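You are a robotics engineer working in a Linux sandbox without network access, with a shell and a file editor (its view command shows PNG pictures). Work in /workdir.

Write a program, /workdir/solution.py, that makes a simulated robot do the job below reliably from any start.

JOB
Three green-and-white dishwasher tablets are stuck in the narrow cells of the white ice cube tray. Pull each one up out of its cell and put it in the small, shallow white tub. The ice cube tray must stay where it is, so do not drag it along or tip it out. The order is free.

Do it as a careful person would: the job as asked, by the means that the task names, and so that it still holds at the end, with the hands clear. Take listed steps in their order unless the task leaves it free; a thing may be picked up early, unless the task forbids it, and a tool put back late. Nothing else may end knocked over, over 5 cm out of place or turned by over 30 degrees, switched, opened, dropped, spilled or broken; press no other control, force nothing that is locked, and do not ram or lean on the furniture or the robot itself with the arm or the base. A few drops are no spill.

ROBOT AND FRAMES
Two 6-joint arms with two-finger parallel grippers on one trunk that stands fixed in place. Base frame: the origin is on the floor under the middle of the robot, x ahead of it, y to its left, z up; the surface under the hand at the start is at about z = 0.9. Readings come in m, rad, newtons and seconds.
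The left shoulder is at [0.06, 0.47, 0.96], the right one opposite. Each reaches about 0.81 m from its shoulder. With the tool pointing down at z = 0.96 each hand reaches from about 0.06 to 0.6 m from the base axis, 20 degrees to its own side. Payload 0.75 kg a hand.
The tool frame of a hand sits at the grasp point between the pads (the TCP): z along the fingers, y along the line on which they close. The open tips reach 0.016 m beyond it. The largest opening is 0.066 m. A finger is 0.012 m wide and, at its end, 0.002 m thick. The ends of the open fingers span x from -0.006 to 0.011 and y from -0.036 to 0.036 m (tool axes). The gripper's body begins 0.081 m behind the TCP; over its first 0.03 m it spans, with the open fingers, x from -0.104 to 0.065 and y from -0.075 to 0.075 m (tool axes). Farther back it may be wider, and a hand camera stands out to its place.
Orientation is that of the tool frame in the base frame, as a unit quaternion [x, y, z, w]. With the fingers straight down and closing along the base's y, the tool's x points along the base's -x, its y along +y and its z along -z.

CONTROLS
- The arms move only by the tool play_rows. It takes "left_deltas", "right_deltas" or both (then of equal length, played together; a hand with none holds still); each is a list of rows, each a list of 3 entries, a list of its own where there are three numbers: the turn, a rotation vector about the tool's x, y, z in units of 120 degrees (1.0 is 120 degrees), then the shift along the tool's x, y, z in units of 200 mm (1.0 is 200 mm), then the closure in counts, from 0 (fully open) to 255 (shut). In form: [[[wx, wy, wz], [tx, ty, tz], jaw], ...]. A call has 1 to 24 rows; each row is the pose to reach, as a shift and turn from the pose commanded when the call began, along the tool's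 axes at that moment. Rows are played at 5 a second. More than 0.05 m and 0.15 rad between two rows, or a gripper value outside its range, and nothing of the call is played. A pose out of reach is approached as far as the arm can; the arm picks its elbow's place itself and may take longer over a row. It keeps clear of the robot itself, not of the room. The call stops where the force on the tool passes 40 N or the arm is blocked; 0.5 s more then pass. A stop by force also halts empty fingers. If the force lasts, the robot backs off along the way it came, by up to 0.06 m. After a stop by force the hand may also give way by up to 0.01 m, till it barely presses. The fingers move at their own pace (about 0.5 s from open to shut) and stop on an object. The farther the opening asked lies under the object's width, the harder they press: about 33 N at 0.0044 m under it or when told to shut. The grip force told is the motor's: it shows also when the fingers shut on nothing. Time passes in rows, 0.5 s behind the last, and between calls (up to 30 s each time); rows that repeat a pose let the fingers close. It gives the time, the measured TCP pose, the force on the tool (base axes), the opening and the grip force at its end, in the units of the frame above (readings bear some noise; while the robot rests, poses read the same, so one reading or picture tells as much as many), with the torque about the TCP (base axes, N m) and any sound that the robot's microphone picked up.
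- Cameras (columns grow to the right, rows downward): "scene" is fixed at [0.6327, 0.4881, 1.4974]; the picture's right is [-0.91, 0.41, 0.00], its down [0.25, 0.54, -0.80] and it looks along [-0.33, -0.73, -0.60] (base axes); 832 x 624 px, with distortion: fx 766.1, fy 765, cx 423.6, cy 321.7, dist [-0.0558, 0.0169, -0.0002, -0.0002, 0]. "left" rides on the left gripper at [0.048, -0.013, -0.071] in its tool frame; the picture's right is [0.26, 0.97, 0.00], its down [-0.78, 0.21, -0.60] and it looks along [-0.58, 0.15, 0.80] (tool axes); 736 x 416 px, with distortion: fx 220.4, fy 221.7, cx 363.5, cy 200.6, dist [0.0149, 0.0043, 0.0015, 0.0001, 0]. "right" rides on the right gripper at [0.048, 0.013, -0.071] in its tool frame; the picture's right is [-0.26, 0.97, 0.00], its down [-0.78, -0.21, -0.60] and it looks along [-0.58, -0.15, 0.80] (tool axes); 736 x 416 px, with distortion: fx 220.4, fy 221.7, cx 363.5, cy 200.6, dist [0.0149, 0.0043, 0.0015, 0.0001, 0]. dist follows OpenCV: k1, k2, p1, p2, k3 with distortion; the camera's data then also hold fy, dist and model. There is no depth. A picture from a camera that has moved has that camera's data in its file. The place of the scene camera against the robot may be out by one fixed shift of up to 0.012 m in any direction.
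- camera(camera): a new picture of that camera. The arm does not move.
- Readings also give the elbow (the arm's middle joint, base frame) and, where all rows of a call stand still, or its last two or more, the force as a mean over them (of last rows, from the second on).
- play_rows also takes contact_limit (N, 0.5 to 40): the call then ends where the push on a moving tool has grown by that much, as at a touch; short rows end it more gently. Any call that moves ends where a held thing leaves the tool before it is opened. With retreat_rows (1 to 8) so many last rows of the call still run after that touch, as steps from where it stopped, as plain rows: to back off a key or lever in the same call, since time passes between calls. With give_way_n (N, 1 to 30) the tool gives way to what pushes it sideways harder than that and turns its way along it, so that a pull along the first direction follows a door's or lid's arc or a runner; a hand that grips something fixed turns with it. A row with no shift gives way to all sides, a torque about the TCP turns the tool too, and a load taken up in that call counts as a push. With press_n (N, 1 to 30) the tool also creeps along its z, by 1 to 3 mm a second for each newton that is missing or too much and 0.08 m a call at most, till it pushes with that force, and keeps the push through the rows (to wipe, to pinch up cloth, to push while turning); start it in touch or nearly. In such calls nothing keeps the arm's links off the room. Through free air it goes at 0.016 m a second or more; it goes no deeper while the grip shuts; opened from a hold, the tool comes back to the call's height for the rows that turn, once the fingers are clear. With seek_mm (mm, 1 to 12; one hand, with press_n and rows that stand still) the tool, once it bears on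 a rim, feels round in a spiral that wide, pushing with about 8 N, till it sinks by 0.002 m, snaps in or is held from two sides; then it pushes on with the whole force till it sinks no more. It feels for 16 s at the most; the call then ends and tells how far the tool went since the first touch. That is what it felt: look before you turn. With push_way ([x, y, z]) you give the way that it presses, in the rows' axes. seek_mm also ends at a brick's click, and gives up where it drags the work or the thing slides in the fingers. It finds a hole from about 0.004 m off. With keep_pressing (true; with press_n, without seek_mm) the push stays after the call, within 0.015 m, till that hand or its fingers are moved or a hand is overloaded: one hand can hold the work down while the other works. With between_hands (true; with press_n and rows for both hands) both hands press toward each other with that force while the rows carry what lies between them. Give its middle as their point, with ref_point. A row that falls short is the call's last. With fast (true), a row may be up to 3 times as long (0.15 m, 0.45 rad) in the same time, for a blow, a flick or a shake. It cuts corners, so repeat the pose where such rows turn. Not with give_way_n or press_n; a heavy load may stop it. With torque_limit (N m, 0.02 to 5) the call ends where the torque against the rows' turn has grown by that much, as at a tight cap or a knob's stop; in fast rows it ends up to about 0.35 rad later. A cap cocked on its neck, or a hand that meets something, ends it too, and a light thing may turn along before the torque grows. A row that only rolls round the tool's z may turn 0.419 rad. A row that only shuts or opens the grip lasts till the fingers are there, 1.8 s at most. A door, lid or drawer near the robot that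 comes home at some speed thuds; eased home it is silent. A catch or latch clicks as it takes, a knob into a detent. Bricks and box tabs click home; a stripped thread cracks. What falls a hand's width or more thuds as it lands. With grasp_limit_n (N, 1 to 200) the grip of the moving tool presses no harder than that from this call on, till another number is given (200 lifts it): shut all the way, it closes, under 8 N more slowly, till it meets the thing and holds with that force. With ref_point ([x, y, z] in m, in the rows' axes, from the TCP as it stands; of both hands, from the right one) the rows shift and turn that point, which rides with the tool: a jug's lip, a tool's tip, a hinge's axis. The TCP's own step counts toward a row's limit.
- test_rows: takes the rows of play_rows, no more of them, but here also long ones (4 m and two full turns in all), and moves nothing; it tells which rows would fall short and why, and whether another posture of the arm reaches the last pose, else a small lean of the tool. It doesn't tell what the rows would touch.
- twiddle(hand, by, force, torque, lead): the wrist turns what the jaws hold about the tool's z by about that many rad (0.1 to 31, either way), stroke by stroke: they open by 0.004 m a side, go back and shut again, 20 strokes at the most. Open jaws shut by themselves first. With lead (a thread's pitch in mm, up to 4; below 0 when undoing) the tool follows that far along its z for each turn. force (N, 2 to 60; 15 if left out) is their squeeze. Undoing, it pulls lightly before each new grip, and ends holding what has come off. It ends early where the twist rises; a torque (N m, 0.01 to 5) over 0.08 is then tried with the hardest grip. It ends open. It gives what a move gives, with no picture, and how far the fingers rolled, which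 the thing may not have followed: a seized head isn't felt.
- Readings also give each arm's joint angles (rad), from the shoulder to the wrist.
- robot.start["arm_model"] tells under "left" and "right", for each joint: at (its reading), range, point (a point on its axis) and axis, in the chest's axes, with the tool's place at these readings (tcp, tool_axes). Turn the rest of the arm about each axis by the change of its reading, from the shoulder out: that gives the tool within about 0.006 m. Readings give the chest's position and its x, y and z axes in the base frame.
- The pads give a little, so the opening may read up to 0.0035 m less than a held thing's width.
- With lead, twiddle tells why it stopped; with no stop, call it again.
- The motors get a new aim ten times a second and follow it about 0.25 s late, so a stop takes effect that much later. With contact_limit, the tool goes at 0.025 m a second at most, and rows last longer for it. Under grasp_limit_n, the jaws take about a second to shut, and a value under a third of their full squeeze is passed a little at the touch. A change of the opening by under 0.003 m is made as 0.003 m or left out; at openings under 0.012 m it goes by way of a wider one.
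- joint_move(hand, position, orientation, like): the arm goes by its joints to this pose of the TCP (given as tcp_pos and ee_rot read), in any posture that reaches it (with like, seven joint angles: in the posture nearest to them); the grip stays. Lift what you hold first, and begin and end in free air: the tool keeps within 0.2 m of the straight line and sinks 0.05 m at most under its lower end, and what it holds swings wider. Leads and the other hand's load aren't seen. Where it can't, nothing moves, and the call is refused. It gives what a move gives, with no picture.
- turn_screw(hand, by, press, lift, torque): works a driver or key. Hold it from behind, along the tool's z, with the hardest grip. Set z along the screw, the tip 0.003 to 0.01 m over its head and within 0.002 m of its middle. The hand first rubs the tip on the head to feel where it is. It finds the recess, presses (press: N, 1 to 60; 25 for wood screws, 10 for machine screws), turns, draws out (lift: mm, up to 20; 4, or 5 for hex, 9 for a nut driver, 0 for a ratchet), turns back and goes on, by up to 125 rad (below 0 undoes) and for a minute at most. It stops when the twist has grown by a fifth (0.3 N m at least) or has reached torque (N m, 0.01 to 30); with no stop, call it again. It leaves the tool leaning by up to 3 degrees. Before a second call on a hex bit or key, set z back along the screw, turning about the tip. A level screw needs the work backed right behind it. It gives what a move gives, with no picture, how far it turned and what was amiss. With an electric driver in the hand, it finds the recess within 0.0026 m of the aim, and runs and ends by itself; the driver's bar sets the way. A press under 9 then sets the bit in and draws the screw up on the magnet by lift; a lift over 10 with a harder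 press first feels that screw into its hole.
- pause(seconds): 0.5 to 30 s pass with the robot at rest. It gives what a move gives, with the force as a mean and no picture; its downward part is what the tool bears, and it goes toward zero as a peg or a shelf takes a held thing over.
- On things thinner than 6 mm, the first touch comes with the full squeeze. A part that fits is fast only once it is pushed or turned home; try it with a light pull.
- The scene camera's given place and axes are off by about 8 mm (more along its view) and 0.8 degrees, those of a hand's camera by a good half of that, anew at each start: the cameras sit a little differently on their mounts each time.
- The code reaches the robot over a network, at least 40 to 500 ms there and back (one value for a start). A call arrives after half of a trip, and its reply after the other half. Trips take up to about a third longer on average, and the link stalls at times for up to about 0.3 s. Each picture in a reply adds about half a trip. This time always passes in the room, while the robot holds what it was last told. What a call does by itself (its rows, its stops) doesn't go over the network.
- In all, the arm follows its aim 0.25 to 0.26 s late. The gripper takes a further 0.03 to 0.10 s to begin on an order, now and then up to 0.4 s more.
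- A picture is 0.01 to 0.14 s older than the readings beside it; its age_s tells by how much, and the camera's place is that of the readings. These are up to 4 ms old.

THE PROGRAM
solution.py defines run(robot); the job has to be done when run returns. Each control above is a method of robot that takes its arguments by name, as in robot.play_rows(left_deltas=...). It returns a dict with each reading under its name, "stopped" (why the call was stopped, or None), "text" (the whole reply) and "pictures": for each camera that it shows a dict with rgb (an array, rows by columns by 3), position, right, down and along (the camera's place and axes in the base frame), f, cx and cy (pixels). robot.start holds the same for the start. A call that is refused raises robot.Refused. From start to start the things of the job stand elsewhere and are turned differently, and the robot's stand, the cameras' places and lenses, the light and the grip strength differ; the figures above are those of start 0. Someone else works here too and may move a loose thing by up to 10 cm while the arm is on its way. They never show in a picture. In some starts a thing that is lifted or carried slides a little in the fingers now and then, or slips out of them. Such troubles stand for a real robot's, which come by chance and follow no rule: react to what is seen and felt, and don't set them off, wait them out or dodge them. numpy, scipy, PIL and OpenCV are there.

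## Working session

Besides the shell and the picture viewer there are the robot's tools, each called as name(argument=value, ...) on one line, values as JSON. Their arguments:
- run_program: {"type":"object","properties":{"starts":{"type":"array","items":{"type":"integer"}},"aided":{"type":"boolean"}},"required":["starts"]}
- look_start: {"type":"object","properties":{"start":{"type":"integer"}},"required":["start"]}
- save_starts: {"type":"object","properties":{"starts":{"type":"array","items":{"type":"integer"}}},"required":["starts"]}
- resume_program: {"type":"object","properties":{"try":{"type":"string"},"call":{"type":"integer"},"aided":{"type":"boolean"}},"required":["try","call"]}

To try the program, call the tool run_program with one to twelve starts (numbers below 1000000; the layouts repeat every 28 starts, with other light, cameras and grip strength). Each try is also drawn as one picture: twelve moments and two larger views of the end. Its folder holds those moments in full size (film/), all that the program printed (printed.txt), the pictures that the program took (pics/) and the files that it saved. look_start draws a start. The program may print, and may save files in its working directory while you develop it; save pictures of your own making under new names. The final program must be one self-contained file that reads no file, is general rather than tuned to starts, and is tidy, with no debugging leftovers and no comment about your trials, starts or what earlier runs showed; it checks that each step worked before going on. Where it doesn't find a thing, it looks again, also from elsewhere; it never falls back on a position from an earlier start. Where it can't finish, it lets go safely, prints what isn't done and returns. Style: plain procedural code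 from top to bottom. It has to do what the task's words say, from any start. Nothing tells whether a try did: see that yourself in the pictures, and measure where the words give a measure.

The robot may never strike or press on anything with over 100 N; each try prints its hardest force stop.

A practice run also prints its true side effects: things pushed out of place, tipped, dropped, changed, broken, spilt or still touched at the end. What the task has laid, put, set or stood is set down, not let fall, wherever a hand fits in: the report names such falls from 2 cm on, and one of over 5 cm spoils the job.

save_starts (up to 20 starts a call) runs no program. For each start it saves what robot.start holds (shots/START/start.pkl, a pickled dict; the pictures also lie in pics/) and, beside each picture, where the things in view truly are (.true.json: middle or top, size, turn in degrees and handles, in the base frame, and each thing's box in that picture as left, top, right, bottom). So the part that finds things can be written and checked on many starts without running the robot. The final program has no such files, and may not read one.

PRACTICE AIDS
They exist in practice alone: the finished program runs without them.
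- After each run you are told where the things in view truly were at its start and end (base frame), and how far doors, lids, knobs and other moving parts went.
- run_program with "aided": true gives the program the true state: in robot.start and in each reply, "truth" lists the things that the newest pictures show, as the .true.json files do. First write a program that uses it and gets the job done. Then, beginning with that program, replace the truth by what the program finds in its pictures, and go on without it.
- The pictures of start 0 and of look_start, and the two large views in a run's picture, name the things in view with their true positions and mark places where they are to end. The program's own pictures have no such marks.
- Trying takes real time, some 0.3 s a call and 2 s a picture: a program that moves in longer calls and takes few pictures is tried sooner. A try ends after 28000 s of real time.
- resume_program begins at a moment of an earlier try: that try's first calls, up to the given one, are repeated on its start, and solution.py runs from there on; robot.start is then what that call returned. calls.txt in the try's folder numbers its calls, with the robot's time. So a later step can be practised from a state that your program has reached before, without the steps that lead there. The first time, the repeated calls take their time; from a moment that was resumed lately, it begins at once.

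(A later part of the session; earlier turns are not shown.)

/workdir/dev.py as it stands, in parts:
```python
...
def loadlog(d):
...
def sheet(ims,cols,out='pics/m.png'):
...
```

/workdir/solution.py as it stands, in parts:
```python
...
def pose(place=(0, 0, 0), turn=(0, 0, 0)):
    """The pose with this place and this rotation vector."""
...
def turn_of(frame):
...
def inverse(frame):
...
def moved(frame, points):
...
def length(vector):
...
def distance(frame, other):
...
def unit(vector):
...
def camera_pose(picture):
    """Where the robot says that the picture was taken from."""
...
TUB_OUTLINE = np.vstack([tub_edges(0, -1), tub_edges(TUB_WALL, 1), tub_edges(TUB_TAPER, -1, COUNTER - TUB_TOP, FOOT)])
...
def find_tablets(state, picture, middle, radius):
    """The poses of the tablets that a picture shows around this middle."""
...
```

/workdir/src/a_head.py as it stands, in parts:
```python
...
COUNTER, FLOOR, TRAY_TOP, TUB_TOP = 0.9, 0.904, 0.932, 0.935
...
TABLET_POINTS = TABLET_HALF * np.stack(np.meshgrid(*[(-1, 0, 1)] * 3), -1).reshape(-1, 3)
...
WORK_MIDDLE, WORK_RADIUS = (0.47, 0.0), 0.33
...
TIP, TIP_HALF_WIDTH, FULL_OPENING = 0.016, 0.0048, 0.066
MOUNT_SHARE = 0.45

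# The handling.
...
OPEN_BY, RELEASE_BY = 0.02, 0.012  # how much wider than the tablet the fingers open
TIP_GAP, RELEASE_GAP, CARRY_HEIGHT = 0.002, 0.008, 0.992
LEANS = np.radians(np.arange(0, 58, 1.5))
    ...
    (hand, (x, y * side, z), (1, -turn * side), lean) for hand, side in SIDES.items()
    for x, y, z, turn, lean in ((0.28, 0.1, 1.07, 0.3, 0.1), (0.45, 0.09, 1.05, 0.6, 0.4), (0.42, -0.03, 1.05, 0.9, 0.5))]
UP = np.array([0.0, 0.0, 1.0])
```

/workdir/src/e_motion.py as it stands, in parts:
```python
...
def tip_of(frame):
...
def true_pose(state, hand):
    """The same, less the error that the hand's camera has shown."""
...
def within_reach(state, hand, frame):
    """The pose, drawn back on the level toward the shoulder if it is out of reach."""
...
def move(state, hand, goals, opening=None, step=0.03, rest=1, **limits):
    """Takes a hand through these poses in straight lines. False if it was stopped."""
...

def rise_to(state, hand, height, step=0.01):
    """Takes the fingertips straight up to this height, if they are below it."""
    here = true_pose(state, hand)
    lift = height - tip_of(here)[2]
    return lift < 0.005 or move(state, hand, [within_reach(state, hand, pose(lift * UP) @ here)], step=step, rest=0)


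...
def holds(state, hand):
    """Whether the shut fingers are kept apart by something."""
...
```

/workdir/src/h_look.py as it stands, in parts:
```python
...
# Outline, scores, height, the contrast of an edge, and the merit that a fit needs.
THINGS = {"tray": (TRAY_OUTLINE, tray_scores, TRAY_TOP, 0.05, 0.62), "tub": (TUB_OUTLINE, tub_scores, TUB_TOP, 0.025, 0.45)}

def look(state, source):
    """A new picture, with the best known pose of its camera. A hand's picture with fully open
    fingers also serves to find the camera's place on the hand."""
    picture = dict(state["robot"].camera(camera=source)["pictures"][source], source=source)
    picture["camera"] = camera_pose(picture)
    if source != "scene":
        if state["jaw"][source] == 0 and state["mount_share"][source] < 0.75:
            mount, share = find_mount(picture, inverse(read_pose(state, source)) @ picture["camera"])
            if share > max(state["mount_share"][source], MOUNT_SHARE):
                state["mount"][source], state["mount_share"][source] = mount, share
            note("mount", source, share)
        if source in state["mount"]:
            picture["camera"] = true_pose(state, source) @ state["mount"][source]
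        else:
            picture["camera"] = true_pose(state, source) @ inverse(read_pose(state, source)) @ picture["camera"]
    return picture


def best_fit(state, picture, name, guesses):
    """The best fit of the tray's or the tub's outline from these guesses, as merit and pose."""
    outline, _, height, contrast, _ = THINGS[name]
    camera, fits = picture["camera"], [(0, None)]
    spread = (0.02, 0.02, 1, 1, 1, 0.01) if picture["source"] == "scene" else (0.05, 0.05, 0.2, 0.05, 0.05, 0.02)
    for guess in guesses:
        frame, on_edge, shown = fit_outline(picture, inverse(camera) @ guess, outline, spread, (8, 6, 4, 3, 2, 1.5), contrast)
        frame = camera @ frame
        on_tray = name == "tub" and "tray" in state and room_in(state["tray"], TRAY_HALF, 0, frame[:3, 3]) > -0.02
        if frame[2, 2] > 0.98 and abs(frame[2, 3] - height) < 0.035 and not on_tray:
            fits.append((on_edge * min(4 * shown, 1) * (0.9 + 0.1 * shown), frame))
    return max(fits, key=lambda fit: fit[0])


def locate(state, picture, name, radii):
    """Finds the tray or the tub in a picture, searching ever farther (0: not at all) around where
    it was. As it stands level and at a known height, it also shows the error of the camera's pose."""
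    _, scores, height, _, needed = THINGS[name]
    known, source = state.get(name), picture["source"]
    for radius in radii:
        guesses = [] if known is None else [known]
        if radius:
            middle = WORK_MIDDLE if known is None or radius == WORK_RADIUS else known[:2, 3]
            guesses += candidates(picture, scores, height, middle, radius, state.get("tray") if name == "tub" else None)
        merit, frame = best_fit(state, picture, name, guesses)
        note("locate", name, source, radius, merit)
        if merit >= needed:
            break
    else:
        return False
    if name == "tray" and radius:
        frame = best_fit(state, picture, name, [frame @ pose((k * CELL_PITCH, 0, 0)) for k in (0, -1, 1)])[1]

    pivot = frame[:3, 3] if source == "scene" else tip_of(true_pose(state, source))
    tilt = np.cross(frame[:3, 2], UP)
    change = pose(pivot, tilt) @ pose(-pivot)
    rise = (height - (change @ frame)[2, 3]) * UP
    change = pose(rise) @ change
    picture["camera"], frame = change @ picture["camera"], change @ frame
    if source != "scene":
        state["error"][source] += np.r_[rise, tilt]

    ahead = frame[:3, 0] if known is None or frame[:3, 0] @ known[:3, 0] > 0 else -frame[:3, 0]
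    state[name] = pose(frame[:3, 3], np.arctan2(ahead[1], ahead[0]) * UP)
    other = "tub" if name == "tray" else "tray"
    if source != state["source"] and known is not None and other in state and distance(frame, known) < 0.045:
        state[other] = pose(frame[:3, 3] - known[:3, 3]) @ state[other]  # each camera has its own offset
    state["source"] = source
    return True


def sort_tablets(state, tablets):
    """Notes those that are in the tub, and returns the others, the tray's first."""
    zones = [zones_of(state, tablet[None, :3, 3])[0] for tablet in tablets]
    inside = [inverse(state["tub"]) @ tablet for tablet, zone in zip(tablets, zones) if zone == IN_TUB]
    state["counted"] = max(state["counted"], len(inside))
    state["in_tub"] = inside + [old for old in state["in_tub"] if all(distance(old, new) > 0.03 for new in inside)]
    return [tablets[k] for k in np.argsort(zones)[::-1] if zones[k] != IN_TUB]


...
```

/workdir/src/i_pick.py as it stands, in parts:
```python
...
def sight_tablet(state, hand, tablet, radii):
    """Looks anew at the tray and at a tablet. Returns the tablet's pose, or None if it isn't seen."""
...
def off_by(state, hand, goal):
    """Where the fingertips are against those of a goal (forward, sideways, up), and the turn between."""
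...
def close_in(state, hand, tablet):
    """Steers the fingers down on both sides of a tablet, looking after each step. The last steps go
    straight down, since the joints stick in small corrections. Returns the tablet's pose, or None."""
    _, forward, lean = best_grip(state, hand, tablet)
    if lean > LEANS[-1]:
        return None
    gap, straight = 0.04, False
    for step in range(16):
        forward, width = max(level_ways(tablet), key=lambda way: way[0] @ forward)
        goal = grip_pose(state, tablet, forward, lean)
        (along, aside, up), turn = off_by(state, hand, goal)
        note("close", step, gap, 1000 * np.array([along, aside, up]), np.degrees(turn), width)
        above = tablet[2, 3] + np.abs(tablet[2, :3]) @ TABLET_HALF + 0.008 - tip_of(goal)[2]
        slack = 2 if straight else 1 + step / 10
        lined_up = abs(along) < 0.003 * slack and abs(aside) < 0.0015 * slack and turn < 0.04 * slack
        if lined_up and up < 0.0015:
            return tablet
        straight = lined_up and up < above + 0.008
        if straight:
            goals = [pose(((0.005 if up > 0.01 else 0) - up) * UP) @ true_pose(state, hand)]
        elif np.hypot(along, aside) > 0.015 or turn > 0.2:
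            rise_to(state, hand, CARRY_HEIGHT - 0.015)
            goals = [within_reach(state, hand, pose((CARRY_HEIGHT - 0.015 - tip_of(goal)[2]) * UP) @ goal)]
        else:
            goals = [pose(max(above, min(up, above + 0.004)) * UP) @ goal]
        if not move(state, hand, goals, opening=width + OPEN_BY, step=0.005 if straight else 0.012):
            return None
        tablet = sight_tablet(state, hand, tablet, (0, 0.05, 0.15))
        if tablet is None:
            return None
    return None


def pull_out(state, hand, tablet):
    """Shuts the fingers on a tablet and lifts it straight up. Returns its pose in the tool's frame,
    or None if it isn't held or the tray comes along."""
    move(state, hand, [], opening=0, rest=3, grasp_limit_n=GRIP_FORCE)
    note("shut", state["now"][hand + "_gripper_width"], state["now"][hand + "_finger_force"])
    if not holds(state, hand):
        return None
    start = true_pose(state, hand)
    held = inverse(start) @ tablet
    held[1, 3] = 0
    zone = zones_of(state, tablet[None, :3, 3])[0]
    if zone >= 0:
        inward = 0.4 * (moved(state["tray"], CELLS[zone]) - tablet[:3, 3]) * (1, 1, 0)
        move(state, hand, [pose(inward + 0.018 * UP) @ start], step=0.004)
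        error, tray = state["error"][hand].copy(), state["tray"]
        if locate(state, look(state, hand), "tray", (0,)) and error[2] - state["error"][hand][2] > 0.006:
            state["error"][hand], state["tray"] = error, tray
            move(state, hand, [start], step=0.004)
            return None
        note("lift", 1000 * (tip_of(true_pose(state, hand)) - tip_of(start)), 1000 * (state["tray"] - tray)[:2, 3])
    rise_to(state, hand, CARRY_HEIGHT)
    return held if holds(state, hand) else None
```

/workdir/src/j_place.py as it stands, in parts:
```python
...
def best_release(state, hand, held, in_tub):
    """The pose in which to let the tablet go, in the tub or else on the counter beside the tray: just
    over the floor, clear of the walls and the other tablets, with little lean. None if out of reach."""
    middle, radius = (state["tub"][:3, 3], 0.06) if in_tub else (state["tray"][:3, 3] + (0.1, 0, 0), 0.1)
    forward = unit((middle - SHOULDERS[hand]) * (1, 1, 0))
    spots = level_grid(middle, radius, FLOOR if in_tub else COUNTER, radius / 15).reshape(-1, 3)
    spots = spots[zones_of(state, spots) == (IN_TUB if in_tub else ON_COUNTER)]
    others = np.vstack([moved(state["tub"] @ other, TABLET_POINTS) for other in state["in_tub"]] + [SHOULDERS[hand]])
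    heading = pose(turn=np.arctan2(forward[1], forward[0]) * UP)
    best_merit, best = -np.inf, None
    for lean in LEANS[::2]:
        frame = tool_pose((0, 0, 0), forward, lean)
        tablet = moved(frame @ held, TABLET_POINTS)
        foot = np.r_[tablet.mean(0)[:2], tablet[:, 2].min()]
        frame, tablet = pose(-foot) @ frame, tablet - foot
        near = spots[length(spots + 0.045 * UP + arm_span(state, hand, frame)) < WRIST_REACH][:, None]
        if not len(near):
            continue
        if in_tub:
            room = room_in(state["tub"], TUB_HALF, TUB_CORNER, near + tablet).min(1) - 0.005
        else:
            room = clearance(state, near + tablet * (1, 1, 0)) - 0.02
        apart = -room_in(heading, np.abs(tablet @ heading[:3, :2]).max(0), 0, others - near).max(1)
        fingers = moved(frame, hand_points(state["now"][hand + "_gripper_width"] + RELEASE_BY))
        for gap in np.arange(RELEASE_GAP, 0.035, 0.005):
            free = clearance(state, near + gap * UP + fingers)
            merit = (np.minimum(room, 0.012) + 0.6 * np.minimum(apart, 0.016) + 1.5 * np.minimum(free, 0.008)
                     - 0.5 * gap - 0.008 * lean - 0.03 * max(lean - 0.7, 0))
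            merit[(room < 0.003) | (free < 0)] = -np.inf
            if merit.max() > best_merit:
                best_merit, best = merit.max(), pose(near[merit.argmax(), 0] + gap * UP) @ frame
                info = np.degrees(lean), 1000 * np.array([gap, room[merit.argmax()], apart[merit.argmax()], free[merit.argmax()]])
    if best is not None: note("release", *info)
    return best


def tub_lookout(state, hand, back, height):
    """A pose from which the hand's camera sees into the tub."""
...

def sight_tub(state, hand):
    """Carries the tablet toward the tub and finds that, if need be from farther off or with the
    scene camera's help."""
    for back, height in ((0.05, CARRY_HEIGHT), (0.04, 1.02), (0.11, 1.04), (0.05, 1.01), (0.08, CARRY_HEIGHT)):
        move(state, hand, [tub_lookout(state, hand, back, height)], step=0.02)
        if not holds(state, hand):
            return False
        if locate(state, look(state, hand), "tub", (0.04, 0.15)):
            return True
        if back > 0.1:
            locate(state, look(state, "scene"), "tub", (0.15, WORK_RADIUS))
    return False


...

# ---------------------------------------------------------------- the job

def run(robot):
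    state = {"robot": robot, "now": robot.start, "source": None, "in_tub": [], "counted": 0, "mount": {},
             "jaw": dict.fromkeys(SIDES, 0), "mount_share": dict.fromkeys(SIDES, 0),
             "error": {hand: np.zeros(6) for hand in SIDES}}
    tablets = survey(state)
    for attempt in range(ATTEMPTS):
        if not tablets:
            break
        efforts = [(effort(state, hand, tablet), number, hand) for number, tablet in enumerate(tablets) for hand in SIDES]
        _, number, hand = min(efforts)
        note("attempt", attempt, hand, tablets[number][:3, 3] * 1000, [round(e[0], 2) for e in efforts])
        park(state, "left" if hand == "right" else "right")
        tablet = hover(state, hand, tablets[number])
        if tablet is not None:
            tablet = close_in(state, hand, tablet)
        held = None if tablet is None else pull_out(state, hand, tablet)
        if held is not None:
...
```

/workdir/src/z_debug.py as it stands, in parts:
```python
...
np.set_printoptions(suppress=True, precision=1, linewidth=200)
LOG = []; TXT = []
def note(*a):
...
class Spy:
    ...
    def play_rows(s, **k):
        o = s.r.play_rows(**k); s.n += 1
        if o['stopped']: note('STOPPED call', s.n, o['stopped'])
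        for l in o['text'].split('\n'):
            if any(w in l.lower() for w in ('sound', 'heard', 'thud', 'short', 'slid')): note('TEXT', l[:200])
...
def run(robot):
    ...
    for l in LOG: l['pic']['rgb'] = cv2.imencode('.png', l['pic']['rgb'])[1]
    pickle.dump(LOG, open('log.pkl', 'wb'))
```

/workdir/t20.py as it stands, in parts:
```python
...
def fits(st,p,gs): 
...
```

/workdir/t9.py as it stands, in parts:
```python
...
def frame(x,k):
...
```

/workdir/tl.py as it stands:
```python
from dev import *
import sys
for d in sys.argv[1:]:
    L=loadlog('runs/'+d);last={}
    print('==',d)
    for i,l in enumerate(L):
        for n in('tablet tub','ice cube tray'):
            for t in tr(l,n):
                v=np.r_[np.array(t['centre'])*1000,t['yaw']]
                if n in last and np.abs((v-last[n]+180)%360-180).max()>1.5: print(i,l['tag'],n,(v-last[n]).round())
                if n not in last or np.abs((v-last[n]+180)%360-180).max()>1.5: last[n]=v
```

View /workdir/pics/m.png

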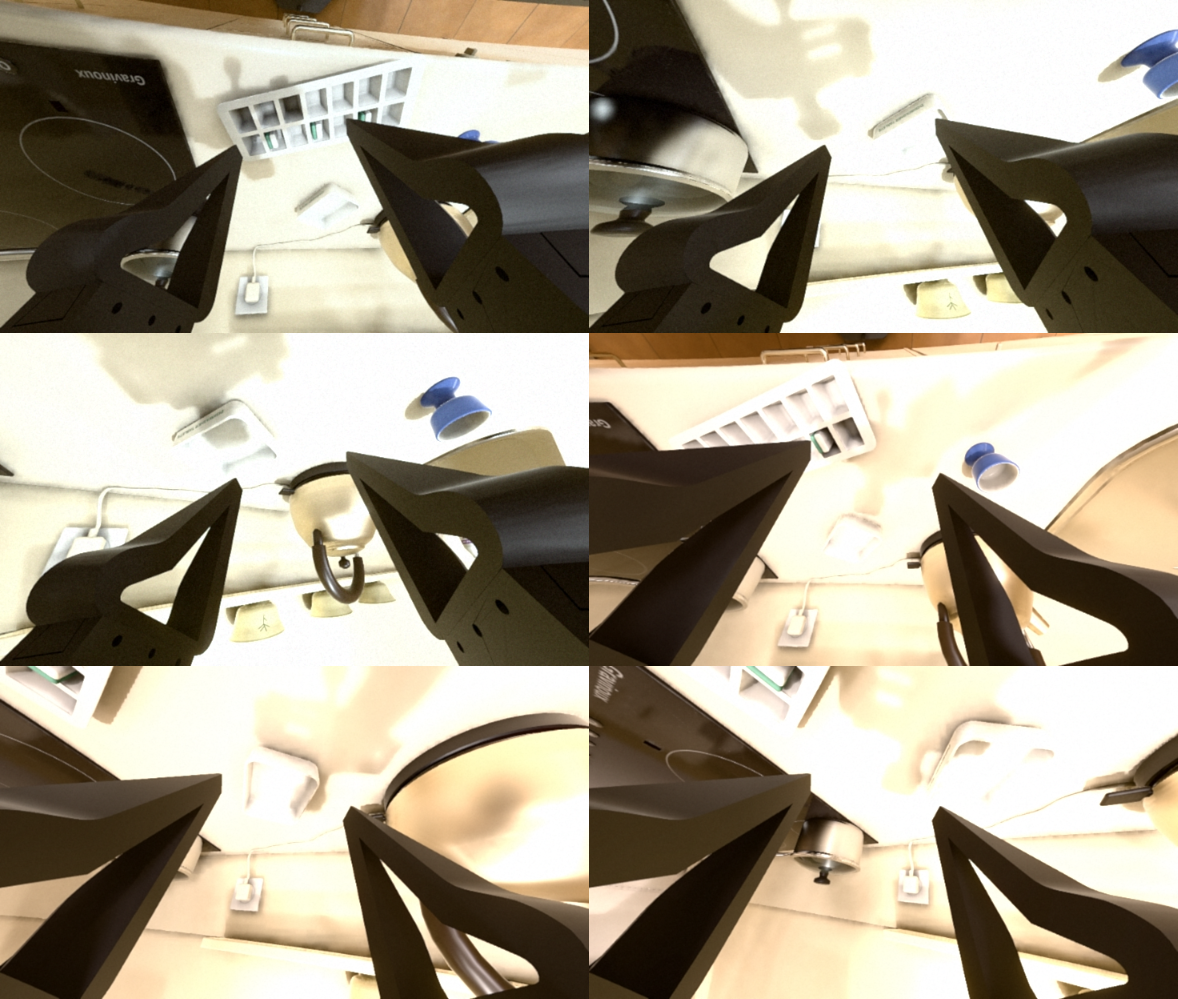

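```bash
cd /workdir && python3 tl.py 008_start6 008_start0 008_start1 008_start7 008_start8 008_start9; sed -n 1,40p runs/008_start6/calls.txt | cut -c1-200; python3 -c "
from dev import *
L=loadlog('runs/008_start6')
sheet([L[i]['pic']['rgb'][...,::-1] for i in (8,9,10,19)],2)
"
```

```text
== 008_start6
10 deliver tablet tub [-18.  -2.   0.  -2.]
17 pull_out ice cube tray [-1. -2.  0.  0.]
27 pull_out ice cube tray [-1. -4.  0.  0.]
30 deliver tablet tub [-3.  3.  0. -1.]
== 008_start0
15 pull_out ice cube tray [-1. -2.  0.  0.]
25 pull_out ice cube tray [-2. -2.  0.  0.]
== 008_start1
17 pull_out ice cube tray [-1.  3.  0.  0.]
== 008_start7
24 pull_out ice cube tray [-1. -2.  0.  0.]
== 008_start8
15 pull_out ice cube tray [-2.  1.  0.  0.]
== 008_start9
5 pull_out ice cube tray [-2. -2.  0. -1.]
18 deliver tablet tub [3. 2. 0. 0.]
24 pull_out ice cube tray [-1. -8.  0.  0.]
27 deliver tablet tub [-3.  4.  0.  0.]
1 2.7 s play_rows
2 5.5 s play_rows
3 5.8 s camera
4 10.8 s play_rows
5 11.1 s camera
6 13.7 s play_rows
7 14.1 s camera
8 15.9 s play_rows
9 16.2 s camera
10 17.7 s play_rows
11 18.0 s camera
12 19.5 s play_rows
13 19.8 s camera
14 21.5 s play_rows
15 21.9 s camera
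16 24.4 s play_rows
17 26.4 s play_rows
18 26.8 s camera
19 28.9 s play_rows
20 32.1 s play_rows
21 32.5 s camera
22 34.9 s play_rows
23 35.2 s camera
24 37.7 s play_rows
25 39.4 s play_rows
26 41.3 s play_rows
27 42.9 s play_rows
28 43.3 s camera
29 47.4 s play_rows
30 47.7 s camera
31 51.8 s play_rows
32 52.1 s camera
33 54.4 s play_rows
34 54.7 s camera
35 56.6 s play_rows
36 57.0 s camera
37 58.8 s play_rows
38 59.2 s camera
39 60.9 s play_rows
40 61.3 s camera
```

View /workdir/pics/m.png

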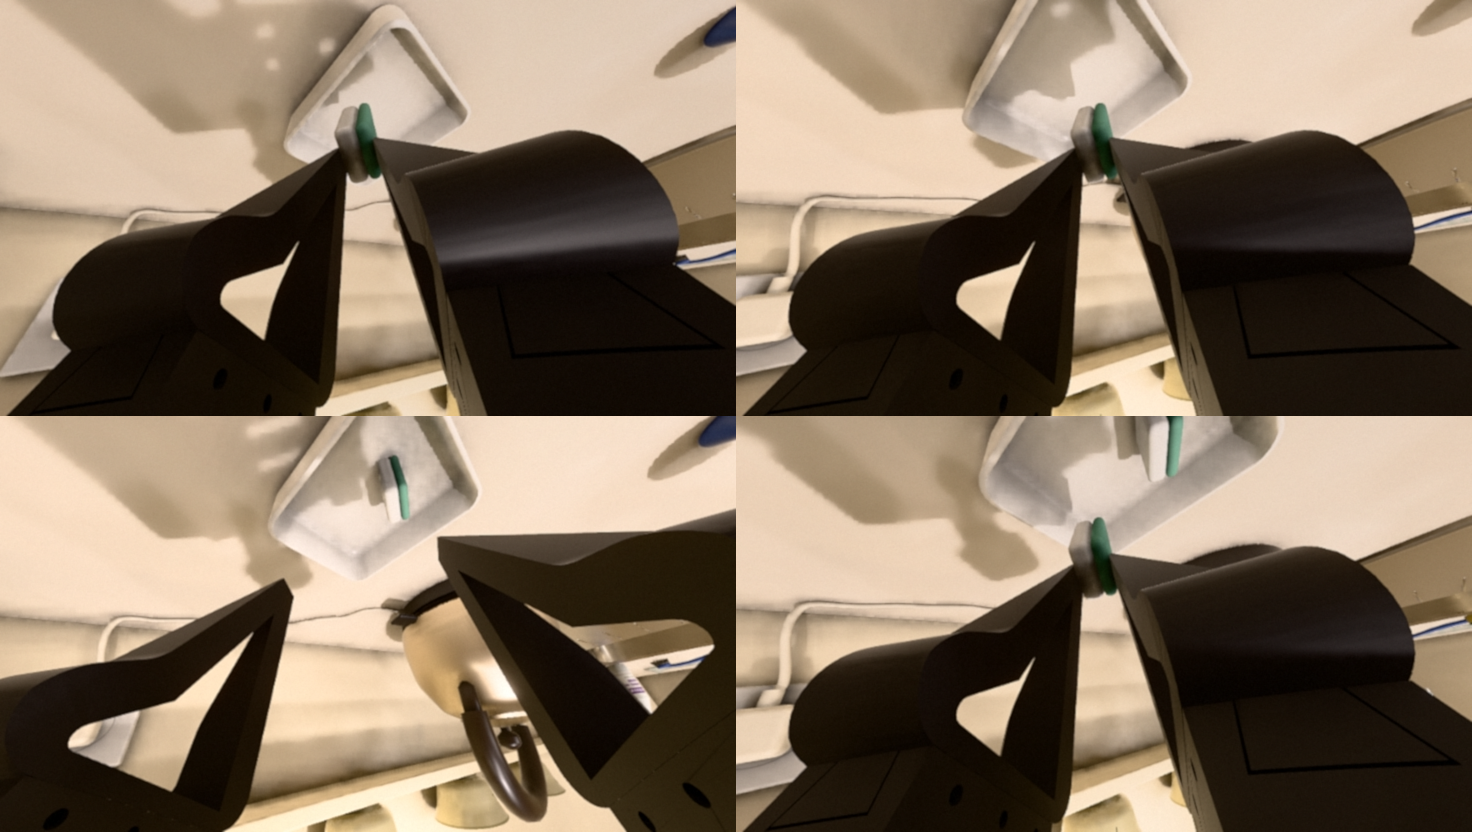

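```bash
cd /workdir && cp -r src src_008 && python3 - <<'EOF'
import re
def sub(f,a,b):
    s=open('src/'+f).read(); assert s.count(a)==1,(f,a,s.count(a)); open('src/'+f,'w').write(s.replace(a,b))
sub('a_head.py','''((0.28, 0.1, 1.07, 0.3, 0.1), (0.45, 0.09, 1.05, 0.6, 0.4), (0.42, -0.03, 1.05, 0.9, 0.5))]''','''((0.28, 0.1, 1.07, 0.3, 0.0), (0.42, 0.08, 1.04, 0.5, 0.2), (0.32, -0.02, 1.05, 0.9, 0.1))]''')
sub('a_head.py','MOUNT_SHARE = 0.45\n','MOUNT_SHARE, STRIDE, BACKLASH = 0.45, 0.003, 0.018\n')
sub('a_head.py','0.002, 0.008, 0.992','0.002, 0.007, 0.992')
sub('e_motion.py','''def rise_to(''','''def creep(state, hand, goal):
    """Takes a hand straight to a pose in short steps, each aimed from where the last one ended: in one
    long move the sticking joints take it astray. False if something holds it back."""
    way, asked = goal[:3, 3] - true_pose(state, hand)[:3, 3], 0
    while True:
        left = (goal[:3, 3] - true_pose(state, hand)[:3, 3]) @ unit(way)
        note("   creep", 1000 * (true_pose(state, hand) - goal)[:3, 3], np.degrees(turn_of(true_pose(state, hand) @ inverse(goal))), state["now"][hand + "_wrist_force"])
        if left < 0.001:
            return True
        if asked + left > length(way) + BACKLASH:
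            return False
        asked += min(left, STRIDE)
        if not move(state, hand, [pose(min(STRIDE - left, 0) * unit(way)) @ goal], rest=0):
            return False


def rise_to(''')
sub('h_look.py','''    picture["camera"] = camera_pose(picture)
    if source != "scene":
''','''    picture["camera"] = camera_pose(picture)
    if source == "scene":
        picture["camera"] = state["scene_shift"] @ picture["camera"]
    else:
''')
sub('h_look.py','''    """The best fit of the tray's or the tub's outline from these guesses, as merit and pose."""''',
'''    """The best fit of the tray's or the tub's outline from these guesses, as merit and pose. One that
    lies where the thing was is a little preferred."""''')
sub('h_look.py','''            fits.append((on_edge * min(4 * shown, 1) * (0.9 + 0.1 * shown), frame))
''','''            unmoved = name in state and distance(frame, state[name]) < 0.02 and abs(frame[:3, 0] @ state[name][:3, 0]) > 0.99
            fits.append((on_edge * min(4 * shown, 1) * (0.9 + 0.1 * shown) + 0.1 * unmoved, frame))
''')
sub('h_look.py','''    known, source = state.get(name), picture["source"]
''','''    known, source, merit, frame = state.get(name), picture["source"], 0, None
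''')
sub('h_look.py','''        merit, frame = best_fit(state, picture, name, guesses)
        note("locate", name, source, radius, merit)
        if merit >= needed:
            break
    else:
        return False
''','''        merit, frame = max((merit, frame), best_fit(state, picture, name, guesses), key=lambda fit: fit[0])
        note("locate", name, source, radius, merit)
        if merit >= SURE_MERIT:
            break
    if merit < needed:
        return False
''')
sub('h_look.py','''TRAY_TOP, 0.05, 0.62), "tub": (TUB_OUTLINE, tub_scores, TUB_TOP, 0.025, 0.45)}''','''TRAY_TOP, 0.05, 0.65), "tub": (TUB_OUTLINE, tub_scores, TUB_TOP, 0.025, 0.55)}
SURE_MERIT = 0.8''')
sub('h_look.py','''    other = "tub" if name == "tray" else "tray"
    if source != state["source"] and known is not None and other in state and distance(frame, known) < 0.045:
        state[other] = pose(frame[:3, 3] - known[:3, 3]) @ state[other]  # each camera has its own offset
    state["source"] = source
    return True
''','''    earlier, state["seen_by"][name] = state["seen_by"].get(name), source
    if earlier == "scene" != source and distance(frame, known) < (0.045 if name == "tray" else 0.02):
        for key in ["scene_shift"] + [other for other in THINGS if state["seen_by"].get(other) == "scene"]:
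            state[key] = pose(frame[:3, 3] - known[:3, 3]) @ state[key]  # the scene camera's offset from the hand
    return True
''')
sub('h_look.py','distance(old, new) > 0.03','distance(old, new) > 0.018')
sub('i_pick.py','''    gap, straight = 0.04, False
''','''    straight = False
''')
sub('i_pick.py','note("close", step, gap, ','note("close", step, ')
sub('i_pick.py','''        if straight:
            goals = [pose(((0.005 if up > 0.01 else 0) - up) * UP) @ true_pose(state, hand)]
        elif np.hypot(along, aside) > 0.015 or turn > 0.2:
            rise_to(state, hand, CARRY_HEIGHT - 0.015)
            goals = [within_reach(state, hand, pose((CARRY_HEIGHT - 0.015 - tip_of(goal)[2]) * UP) @ goal)]
        else:
            goals = [pose(max(above, min(up, above + 0.004)) * UP) @ goal]
        if not move(state, hand, goals, opening=width + OPEN_BY, step=0.005 if straight else 0.012):
            return None
        tablet = sight_tablet(state, hand, tablet, (0, 0.05, 0.15))
''','''        if straight:
            moving = creep(state, hand, pose((0.005 if up > 0.01 else 0) * UP) @ goal)
        elif np.hypot(along, aside) > 0.015 or turn > 0.2:
            rise_to(state, hand, CARRY_HEIGHT - 0.015)
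            high = within_reach(state, hand, pose((CARRY_HEIGHT - 0.015 - tip_of(goal)[2]) * UP) @ goal)
            moving = move(state, hand, [high], opening=width + OPEN_BY, step=0.012)
        else:
            low = pose(max(above, min(up, above + 0.004)) * UP) @ goal
            moving = move(state, hand, [low], opening=width + OPEN_BY, step=0.012)
        if not moving:
            return None
        tablet = sight_tablet(state, hand, tablet, (0, 0.05, 0.15))
''')
sub('i_pick.py','''    """Steers the fingers down on both sides of a tablet, looking after each step. The last steps go
    straight down, since the joints stick in small corrections. Returns the tablet's pose, or None."""''','''    """Steers the fingers down on both sides of a tablet, looking after each step. Returns the
    tablet's pose, or None."""''')
sub('i_pick.py','''        move(state, hand, [pose(inward + 0.018 * UP) @ start], step=0.004)
        error, tray = state["error"][hand].copy(), state["tray"]
        if locate(state, look(state, hand), "tray", (0,)) and error[2] - state["error"][hand][2] > 0.006:
            state["error"][hand], state["tray"] = error, tray
            move(state, hand, [start], step=0.004)
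            return None
        note("lift", 1000 * (tip_of(true_pose(state, hand)) - tip_of(start)), 1000 * (state["tray"] - tray)[:2, 3])
''','''        for height in (0.004, 0.016):
            creep(state, hand, pose(inward + height * UP) @ start)
        error, tray = state["error"][hand].copy(), state["tray"]
        if locate(state, look(state, hand), "tray", (0,)) and error[2] - state["error"][hand][2] > 0.008:
            state["error"][hand], state["tray"] = error, tray
            creep(state, hand, start)
            return None
        note("lift", 1000 * (tip_of(true_pose(state, hand)) - tip_of(start)), 1000 * (state["tray"] - tray)[:2, 3])
        creep(state, hand, pose(0.014 * UP) @ true_pose(state, hand))
''')
s=open('src/j_place.py').read()
a=s.index('def sight_tub('); b=s.index('# ---------------------------------------------------------------- the job')
s=s[:a]+'''def find_tub(state, hand):
    """Carries the tablet toward the tub and looks for that from several places. If it is washed out in
    the hand's pictures, the scene camera's sight of it has to do."""
    seen = False
    for back, height in ((0.06, CARRY_HEIGHT + 0.005), (0.04, 1.02), (0.12, 1.04), (0.02, CARRY_HEIGHT + 0.005)):
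        move(state, hand, [tub_lookout(state, hand, back, height)], step=0.02)
        if not holds(state, hand):
            return False
        if locate(state, look(state, hand), "tub", (0.04, 0.15)):
            return True
        seen |= locate(state, look(state, "scene"), "tub", (0.04, 0.15, WORK_RADIUS))
    return seen


def lower_into_tub(state, hand, held):
    """Steers the tablet down to a free spot of the tub, looking after each step and starting afresh
    if the tub has moved. False if the tablet doesn't get there."""
    spot = None
    for step in range(14):
        if spot is None:
            rise_to(state, hand, CARRY_HEIGHT)
            goal = best_release(state, hand, held, in_tub=True) if find_tub(state, hand) else None
            if goal is None:
                return False
            spot = inverse(state["tub"]) @ goal
        tub, goal = state["tub"], state["tub"] @ spot
        (along, aside, up), turn = off_by(state, hand, goal)
        note("line", step, 1000 * np.array([along, aside, up]), np.degrees(turn))
        above = TUB_TOP + 0.018 - moved(goal @ held, TABLET_POINTS)[:, 2].min()
        if np.hypot(along, aside) > 0.006 or turn > 0.1:
            rise_to(state, hand, tip_of(goal)[2] + above)
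            move(state, hand, [pose(above * UP) @ goal], step=0.015)
        elif up < 0.003:
            return True
        elif not creep(state, hand, pose((0.018 if up > 0.026 else 0) * UP) @ goal):
            return holds(state, hand) and off_by(state, hand, goal)[0][2] < 0.01
        if not holds(state, hand):
            return False
        seen = any(locate(state, look(state, source), "tub", (0, 0.04, 0.15)) for source in (hand, "scene"))
        if distance(tub, state["tub"]) > 0.015 or not seen and step == 0:
            spot = None
    return False


def let_go(state, hand):
    """Opens the fingers a little and draws them up and off the tablet."""
    move(state, hand, [], opening=state["now"][hand + "_gripper_width"] + RELEASE_BY, rest=3)
    creep(state, hand, pose(0.012 * UP) @ true_pose(state, hand))
    rise_to(state, hand, CARRY_HEIGHT)


def deliver(state, hand, held):
    """Puts the held tablet in the tub and looks at what is in there. If that can't be done, the tablet
    is set down on the counter."""
    if any(holds(state, hand) and lower_into_tub(state, hand, held) for _ in range(2)):
        state["in_tub"].append(inverse(state["tub"]) @ true_pose(state, hand) @ held)
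        state["counted"] += 1
        let_go(state, hand)
        move(state, hand, [tub_lookout(state, hand, 0.08, 1.03)], opening=FULL_OPENING, step=0.02)
        picture = look(state, hand)
        if locate(state, picture, "tub", (0, 0.04)):
            sort_tablets(state, find_tablets(state, picture, state["tub"][:3, 3], 0.085))
        note("counted", state["counted"], len(state["in_tub"]))
    elif holds(state, hand):
        rise_to(state, hand, CARRY_HEIGHT)
        goal = best_release(state, hand, held, in_tub=False)
        if goal is not None:
            move(state, hand, [within_reach(state, hand, pose(0.05 * UP) @ goal)], step=0.02)
            creep(state, hand, goal)


'''+s[b:]
open('src/j_place.py','w').write(s)
sub('j_place.py','''"source": None, "in_tub": [], "counted": 0, "mount": {},
''','''"in_tub": [], "counted": 0, "mount": {}, "seen_by": {},
             "scene_shift": pose(), ''')
sub('j_place.py',''',              "jaw"''',''', "jaw"''')
sub('j_place.py','''            merit = (np.minimum(room, 0.012) + 0.6 * np.minimum(apart, 0.016) + 1.5 * np.minimum(free, 0.008)
''','''            merit = (np.minimum(room, wanted) + 0.6 * np.minimum(apart, 0.016) + 1.5 * np.minimum(free, 0.008) + 0.15 * aside
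''')
sub('j_place.py','''    best_merit, best = -np.inf, None
''','''    wanted = 0.012 if state["seen_by"]["tub"] == hand else 0.022
    best_merit, best = -np.inf, None
''')
sub('j_place.py','''        fingers = moved(frame,''','''        aside = np.abs((near[:, 0] - middle) @ heading[:3, 1]) * in_tub  # leaves room for the next
        fingers = moved(frame,''')
sub('z_debug.py','''        o = s.r.play_rows(**k); s.n += 1
''','''        o = s.r.play_rows(**k); s.n += 1
        CALLS.append((s.n, len(LOG), k, {a: b for a, b in o.items() if a not in ('pictures', 'text')}))
''')
sub('z_debug.py','LOG = []; TXT = []','LOG = []; TXT = []; CALLS = []')
sub('z_debug.py',"    pickle.dump(LOG, open('log.pkl', 'wb'))","    pickle.dump(LOG, open('log.pkl', 'wb')); pickle.dump(CALLS, open('calls.pkl', 'wb'))")
EOF
./build.sh; grep -n "state = {" -A3 solution.py
```

```text
899:    state = {"robot": robot, "now": robot.start, "in_tub": [], "counted": 0, "mount": {}, "seen_by": {},
900-             "scene_shift": pose(), "jaw": dict.fromkeys(SIDES, 0), "mount_share": dict.fromkeys(SIDES, 0),
901-             "error": {hand: np.zeros(6) for hand in SIDES}}
902-    tablets = survey(state)
```

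run_program(starts=[2,5,9,6], aided=true)

```text
start 2: the program ran to its end; ended at 278 s after 268 calls; force stops 1, the hardest at 40 N; side effects: stored ice tray was pushed out of place; stored ice tray was to be left alone; picture: runs/009_start2/film.png
truly, at the start (base frame, m): dishwasher tablet middle [0.325, -0.108, 0.922], turned 8.0 degrees; tablet tub middle [0.563, -0.029, 0.917], turned -86.0 degrees; dishwasher tablet middle [0.374, -0.057, 0.922], turned -14.0 degrees; dishwasher tablet middle [0.422, -0.007, 0.922], turned 8.0 degrees; ice cube tray middle [0.364, -0.041, 0.916], turned 46.0 degrees; egg cup middle [0.37, 0.25, 0.931], turned -90.0 degrees; hob power key middle [0.304, -0.42, 0.906], slid to -0.0 (shut 0.0, open 0.002); hob minus key middle [0.304, -0.46, 0.906], slid to -0.0 (shut 0.0, open 0.002); kettle switch middle [0.64, 0.166, 0.938], turned to -0.0 degrees (shut 0.0, open 14.0); kettle lid middle [0.628, 0.284, 1.078], turned -104.0 degrees; hob plus key middle [0.304, -0.5, 0.906], slid to -0.0 (shut 0.0, open 0.002); kettle middle [0.631, 0.294, 1.039], turned -104.0 degrees; top narrow drawer middle [0.487, -0.034, 0.739], slid to 0.0 (shut 0.0, open 0.4)
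truly, at the end (base frame, m): dishwasher tablet middle [0.516, 0.055, 0.922], turned -58.0 degrees; tablet tub middle [0.541, 0.012, 0.917], turned -93.0 degrees; dishwasher tablet middle [0.559, 0.004, 0.911], turned 126.0 degrees; dishwasher tablet middle [0.534, 0.001, 0.922], turned 23.0 degrees; ice cube tray middle [0.421, 0.093, 0.916], turned 47.0 degrees; egg cup middle [0.37, 0.25, 0.931], turned -90.0 degrees; hob power key middle [0.304, -0.42, 0.906], slid to -0.0 (shut 0.0, open 0.002); hob minus key middle [0.304, -0.46, 0.906], slid to -0.0 (shut 0.0, open 0.002); cream dishwasher programme dial middle [0.257, 0.305, 0.739], turned to 90.0 degrees (shut 0.0, open 135.0)
truly, parts that move: hob power key slides from 0 (shut) to 2 (open) mm: -0 at the start, -0 to -0 on the way, -0 at the end; hob minus key slides from 0 (shut) to 2 (open) mm: -0 at the start, -0 to -0 on the way, -0 at the end; kettle switch turns from 0 (shut) to 14 (open) degrees: -0 at the start, -0 to -0 on the way, -0 at the end; hob plus key slides from 0 (shut) to 2 (open) mm: -0 at the start, -0 to -0 on the way, -0 at the end; top narrow drawer slides from 0 (shut) to 400 (open) mm: 0 at the start, 0 to 0 on the way, 0 at the end; hob one zone key slides from 0 (shut) to 2 (open) mm: -0 at the start, -0 to -0 on the way, -0 at the end; cream dishwasher programme dial turns from 0 (shut) to 135 (open) degrees: 90 at the start, 90 to 90 on the way, 90 at the end; second narrow drawer slides from 0 (shut) to 400 (open) mm: 0 at the start, 0 to 0 on the way, 0 at the end
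All three tablets are in the tub.
pics 65 attempts 4 stops 1 cpu 46

start 5: the program ran to its end; ended at 188 s after 169 calls; force stops 0; side effects: none; picture: runs/009_start5/film.png
truly, at the start (base frame, m): dishwasher tablet middle [0.37, -0.112, 0.922], turned 58.0 degrees; tablet tub middle [0.567, 0.024, 0.917], turned -32.0 degrees; dishwasher tablet middle [0.349, -0.046, 0.922], turned 58.0 degrees; dishwasher tablet middle [0.328, 0.022, 0.922], turned 59.0 degrees; ice cube tray middle [0.33, -0.046, 0.916], turned 108.0 degrees; egg cup middle [0.37, 0.25, 0.931], turned -90.0 degrees; hob power key middle [0.304, -0.42, 0.906], slid to -0.0 (shut 0.0, open 0.002); hob minus key middle [0.304, -0.46, 0.906], slid to -0.0 (shut 0.0, open 0.002); kettle lid middle [0.628, 0.284, 1.078], turned -104.0 degrees; kettle switch middle [0.64, 0.166, 0.938], turned to -0.0 degrees (shut 0.0, open 14.0); kettle middle [0.631, 0.294, 1.039], turned -104.0 degrees; hob plus key middle [0.304, -0.5, 0.906], slid to -0.0 (shut 0.0, open 0.002); cream dishwasher programme dial middle [0.257, 0.305, 0.739], turned to 90.0 degrees (shut 0.0, open 135.0)
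truly, at the end (base frame, m): dishwasher tablet middle [0.575, 0.032, 0.922], turned 159.0 degrees; tablet tub middle [0.567, 0.024, 0.917], turned -32.0 degrees; dishwasher tablet middle [0.535, 0.036, 0.917], turned -134.0 degrees; dishwasher tablet middle [0.603, 0.008, 0.922], turned 133.0 degrees; ice cube tray middle [0.329, -0.04, 0.916], turned 108.0 degrees; egg cup middle [0.37, 0.25, 0.931], turned -90.0 degrees; hob power key middle [0.304, -0.42, 0.906], slid to -0.0 (shut 0.0, open 0.002); hob minus key middle [0.304, -0.46, 0.906], slid to -0.0 (shut 0.0, open 0.002); hob plus key middle [0.304, -0.5, 0.906], slid to -0.0 (shut 0.0, open 0.002); cream dishwasher programme dial middle [0.257, 0.305, 0.739], turned to 90.0 degrees (shut 0.0, open 135.0); hob one zone key middle [0.304, -0.56, 0.906], slid to -0.0 (shut 0.0, open 0.002)
truly, parts that move: hob power key slides from 0 (shut) to 2 (open) mm: -0 at the start, -0 to -0 on the way, -0 at the end; hob minus key slides from 0 (shut) to 2 (open) mm: -0 at the start, -0 to -0 on the way, -0 at the end; kettle switch turns from 0 (shut) to 14 (open) degrees: -0 at the start, -0 to -0 on the way, -0 at the end; hob plus key slides from 0 (shut) to 2 (open) mm: -0 at the start, -0 to -0 on the way, -0 at the end; cream dishwasher programme dial turns from 0 (shut) to 135 (open) degrees: 90 at the start, 90 to 90 on the way, 90 at the end; hob one zone key slides from 0 (shut) to 2 (open) mm: -0 at the start, -0 to -0 on the way, -0 at the end; cream dishwasher start button slides from 0 (shut) to 2 (open) mm: -0 at the start, -0 to -0 on the way, -0 at the end; top narrow drawer slides from 0 (shut) to 400 (open) mm: 0 at the start, 0 to 0 on the way, 0 at the end
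All three tablets are in the tub.
pics 40 attempts 3 stops 0 cpu 29

start 9: the program ran to its end; ended at 157 s after 136 calls; force stops 0; side effects: none; picture: runs/009_start9/film.png
truly, at the start (base frame, m): dishwasher tablet middle [0.415, -0.136, 0.922], turned 65.0 degrees; tablet tub middle [0.543, 0.035, 0.917], turned 1.0 degrees; dishwasher tablet middle [0.414, -0.066, 0.922], turned 65.0 degrees; dishwasher tablet middle [0.413, 0.005, 0.922], turned 62.0 degrees; ice cube tray middle [0.396, -0.061, 0.916], turned 91.0 degrees; egg cup middle [0.37, 0.25, 0.931], turned -90.0 degrees; hob power key middle [0.304, -0.42, 0.906], slid to -0.0 (shut 0.0, open 0.002); hob minus key middle [0.304, -0.46, 0.906], slid to -0.0 (shut 0.0, open 0.002); hob plus key middle [0.304, -0.5, 0.906], slid to -0.0 (shut 0.0, open 0.002); kettle lid middle [0.628, 0.284, 1.078], turned -104.0 degrees; kettle middle [0.631, 0.294, 1.039], turned -104.0 degrees; kettle switch middle [0.64, 0.166, 0.938], turned to -0.0 degrees (shut 0.0, open 14.0); saucepan lid middle [0.685, -0.335, 1.021], turned -115.0 degrees; cream dishwasher programme dial middle [0.257, 0.305, 0.739], turned to 90.0 degrees (shut 0.0, open 135.0); hob one zone key middle [0.304, -0.56, 0.906], slid to -0.0 (shut 0.0, open 0.002); saucepan middle [0.65, -0.41, 0.955], turned -115.0 degrees
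truly, at the end (base frame, m): dishwasher tablet middle [0.545, 0.01, 0.917], turned -132.0 degrees; tablet tub middle [0.543, 0.035, 0.917], turned 1.0 degrees; dishwasher tablet middle [0.505, 0.036, 0.917], turned -131.0 degrees; dishwasher tablet middle [0.533, 0.034, 0.922], turned 157.0 degrees; ice cube tray middle [0.396, -0.061, 0.916], turned 91.0 degrees; egg cup middle [0.37, 0.25, 0.931], turned -90.0 degrees; hob power key middle [0.304, -0.42, 0.906], slid to -0.0 (shut 0.0, open 0.002); hob minus key middle [0.304, -0.46, 0.906], slid to -0.0 (shut 0.0, open 0.002); hob plus key middle [0.304, -0.5, 0.906], slid to -0.0 (shut 0.0, open 0.002); cream dishwasher programme dial middle [0.257, 0.305, 0.739], turned to 90.0 degrees (shut 0.0, open 135.0); hob one zone key middle [0.304, -0.56, 0.906], slid to -0.0 (shut 0.0, open 0.002)
truly, parts that move: hob power key slides from 0 (shut) to 2 (open) mm: -0 at the start, -0 to -0 on the way, -0 at the end; hob minus key slides from 0 (shut) to 2 (open) mm: -0 at the start, -0 to -0 on the way, -0 at the end; hob plus key slides from 0 (shut) to 2 (open) mm: -0 at the start, -0 to -0 on the way, -0 at the end; kettle switch turns from 0 (shut) to 14 (open) degrees: -0 at the start, -0 to -0 on the way, -0 at the end; cream dishwasher programme dial turns from 0 (shut) to 135 (open) degrees: 90 at the start, 90 to 90 on the way, 90 at the end; hob one zone key slides from 0 (shut) to 2 (open) mm: -0 at the start, -0 to -0 on the way, -0 at the end; top narrow drawer slides from 0 (shut) to 400 (open) mm: 0 at the start, 0 to 0 on the way, 0 at the end; second narrow drawer slides from 0 (shut) to 400 (open) mm: 0 at the start, 0 to 0 on the way, 0 at the end
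All three tablets are in the tub.
pics 32 attempts 3 stops 0 cpu 22

start 6: the program ran to its end; ended at 240 s after 184 calls; force stops 0; side effects: none; picture: runs/009_start6/film.png
truly, at the start (base frame, m): dishwasher tablet middle [0.303, -0.009, 0.922], turned -114.0 degrees; tablet tub middle [0.543, -0.006, 0.917], turned 165.0 degrees; dishwasher tablet middle [0.306, -0.079, 0.922], turned -114.0 degrees; dishwasher tablet middle [0.309, -0.15, 0.922], turned -117.0 degrees; ice cube tray middle [0.324, -0.084, 0.916], turned -87.0 degrees; egg cup middle [0.37, 0.2, 0.931], turned -90.0 degrees; hob power key middle [0.304, -0.47, 0.906], slid to -0.0 (shut 0.0, open 0.002); kettle lid middle [0.628, 0.234, 1.078], turned -104.0 degrees; kettle middle [0.631, 0.244, 1.039], turned -104.0 degrees; hob minus key middle [0.304, -0.51, 0.906], slid to -0.0 (shut 0.0, open 0.002); kettle switch middle [0.64, 0.116, 0.938], turned to -0.0 degrees (shut 0.0, open 14.0); hob plus key middle [0.304, -0.55, 0.906], slid to -0.0 (shut 0.0, open 0.002); kettle base middle [0.628, 0.234, 0.911], turned -104.0 degrees
truly, at the end (base frame, m): dishwasher tablet middle [0.528, 0.016, 0.922], turned -44.0 degrees; tablet tub middle [0.543, -0.006, 0.917], turned 165.0 degrees; dishwasher tablet middle [0.556, -0.036, 0.917], turned -137.0 degrees; dishwasher tablet middle [0.551, 0.001, 0.922], turned -67.0 degrees; ice cube tray middle [0.32, -0.083, 0.916], turned -88.0 degrees; egg cup middle [0.37, 0.2, 0.931], turned -90.0 degrees; hob power key middle [0.304, -0.47, 0.906], slid to -0.0 (shut 0.0, open 0.002); cream dishwasher programme dial middle [0.257, 0.255, 0.739], turned to 90.0 degrees (shut 0.0, open 135.0); hob minus key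 middle [0.304, -0.51, 0.906], slid to -0.0 (shut 0.0, open 0.002); hob plus key middle [0.304, -0.55, 0.906], slid to -0.0 (shut 0.0, open 0.002)
truly, parts that move: hob power key slides from 0 (shut) to 2 (open) mm: -0 at the start, -0 to -0 on the way, -0 at the end; hob minus key slides from 0 (shut) to 2 (open) mm: -0 at the start, -0 to -0 on the way, -0 at the end; kettle switch turns from 0 (shut) to 14 (open) degrees: -0 at the start, -0 to -0 on the way, -0 at the end; hob plus key slides from 0 (shut) to 2 (open) mm: -0 at the start, -0 to -0 on the way, -0 at the end; top narrow drawer slides from 0 (shut) to 400 (open) mm: 0 at the start, 0 to 0 on the way, 0 at the end; cream dishwasher programme dial turns from 0 (shut) to 135 (open) degrees: 90 at the start, 90 to 90 on the way, 90 at the end; second narrow drawer slides from 0 (shut) to 400 (open) mm: 0 at the start, 0 to 0 on the way, 0 at the end
All three tablets are in the tub.
pics 39 attempts 3 stops 0 cpu 23
```

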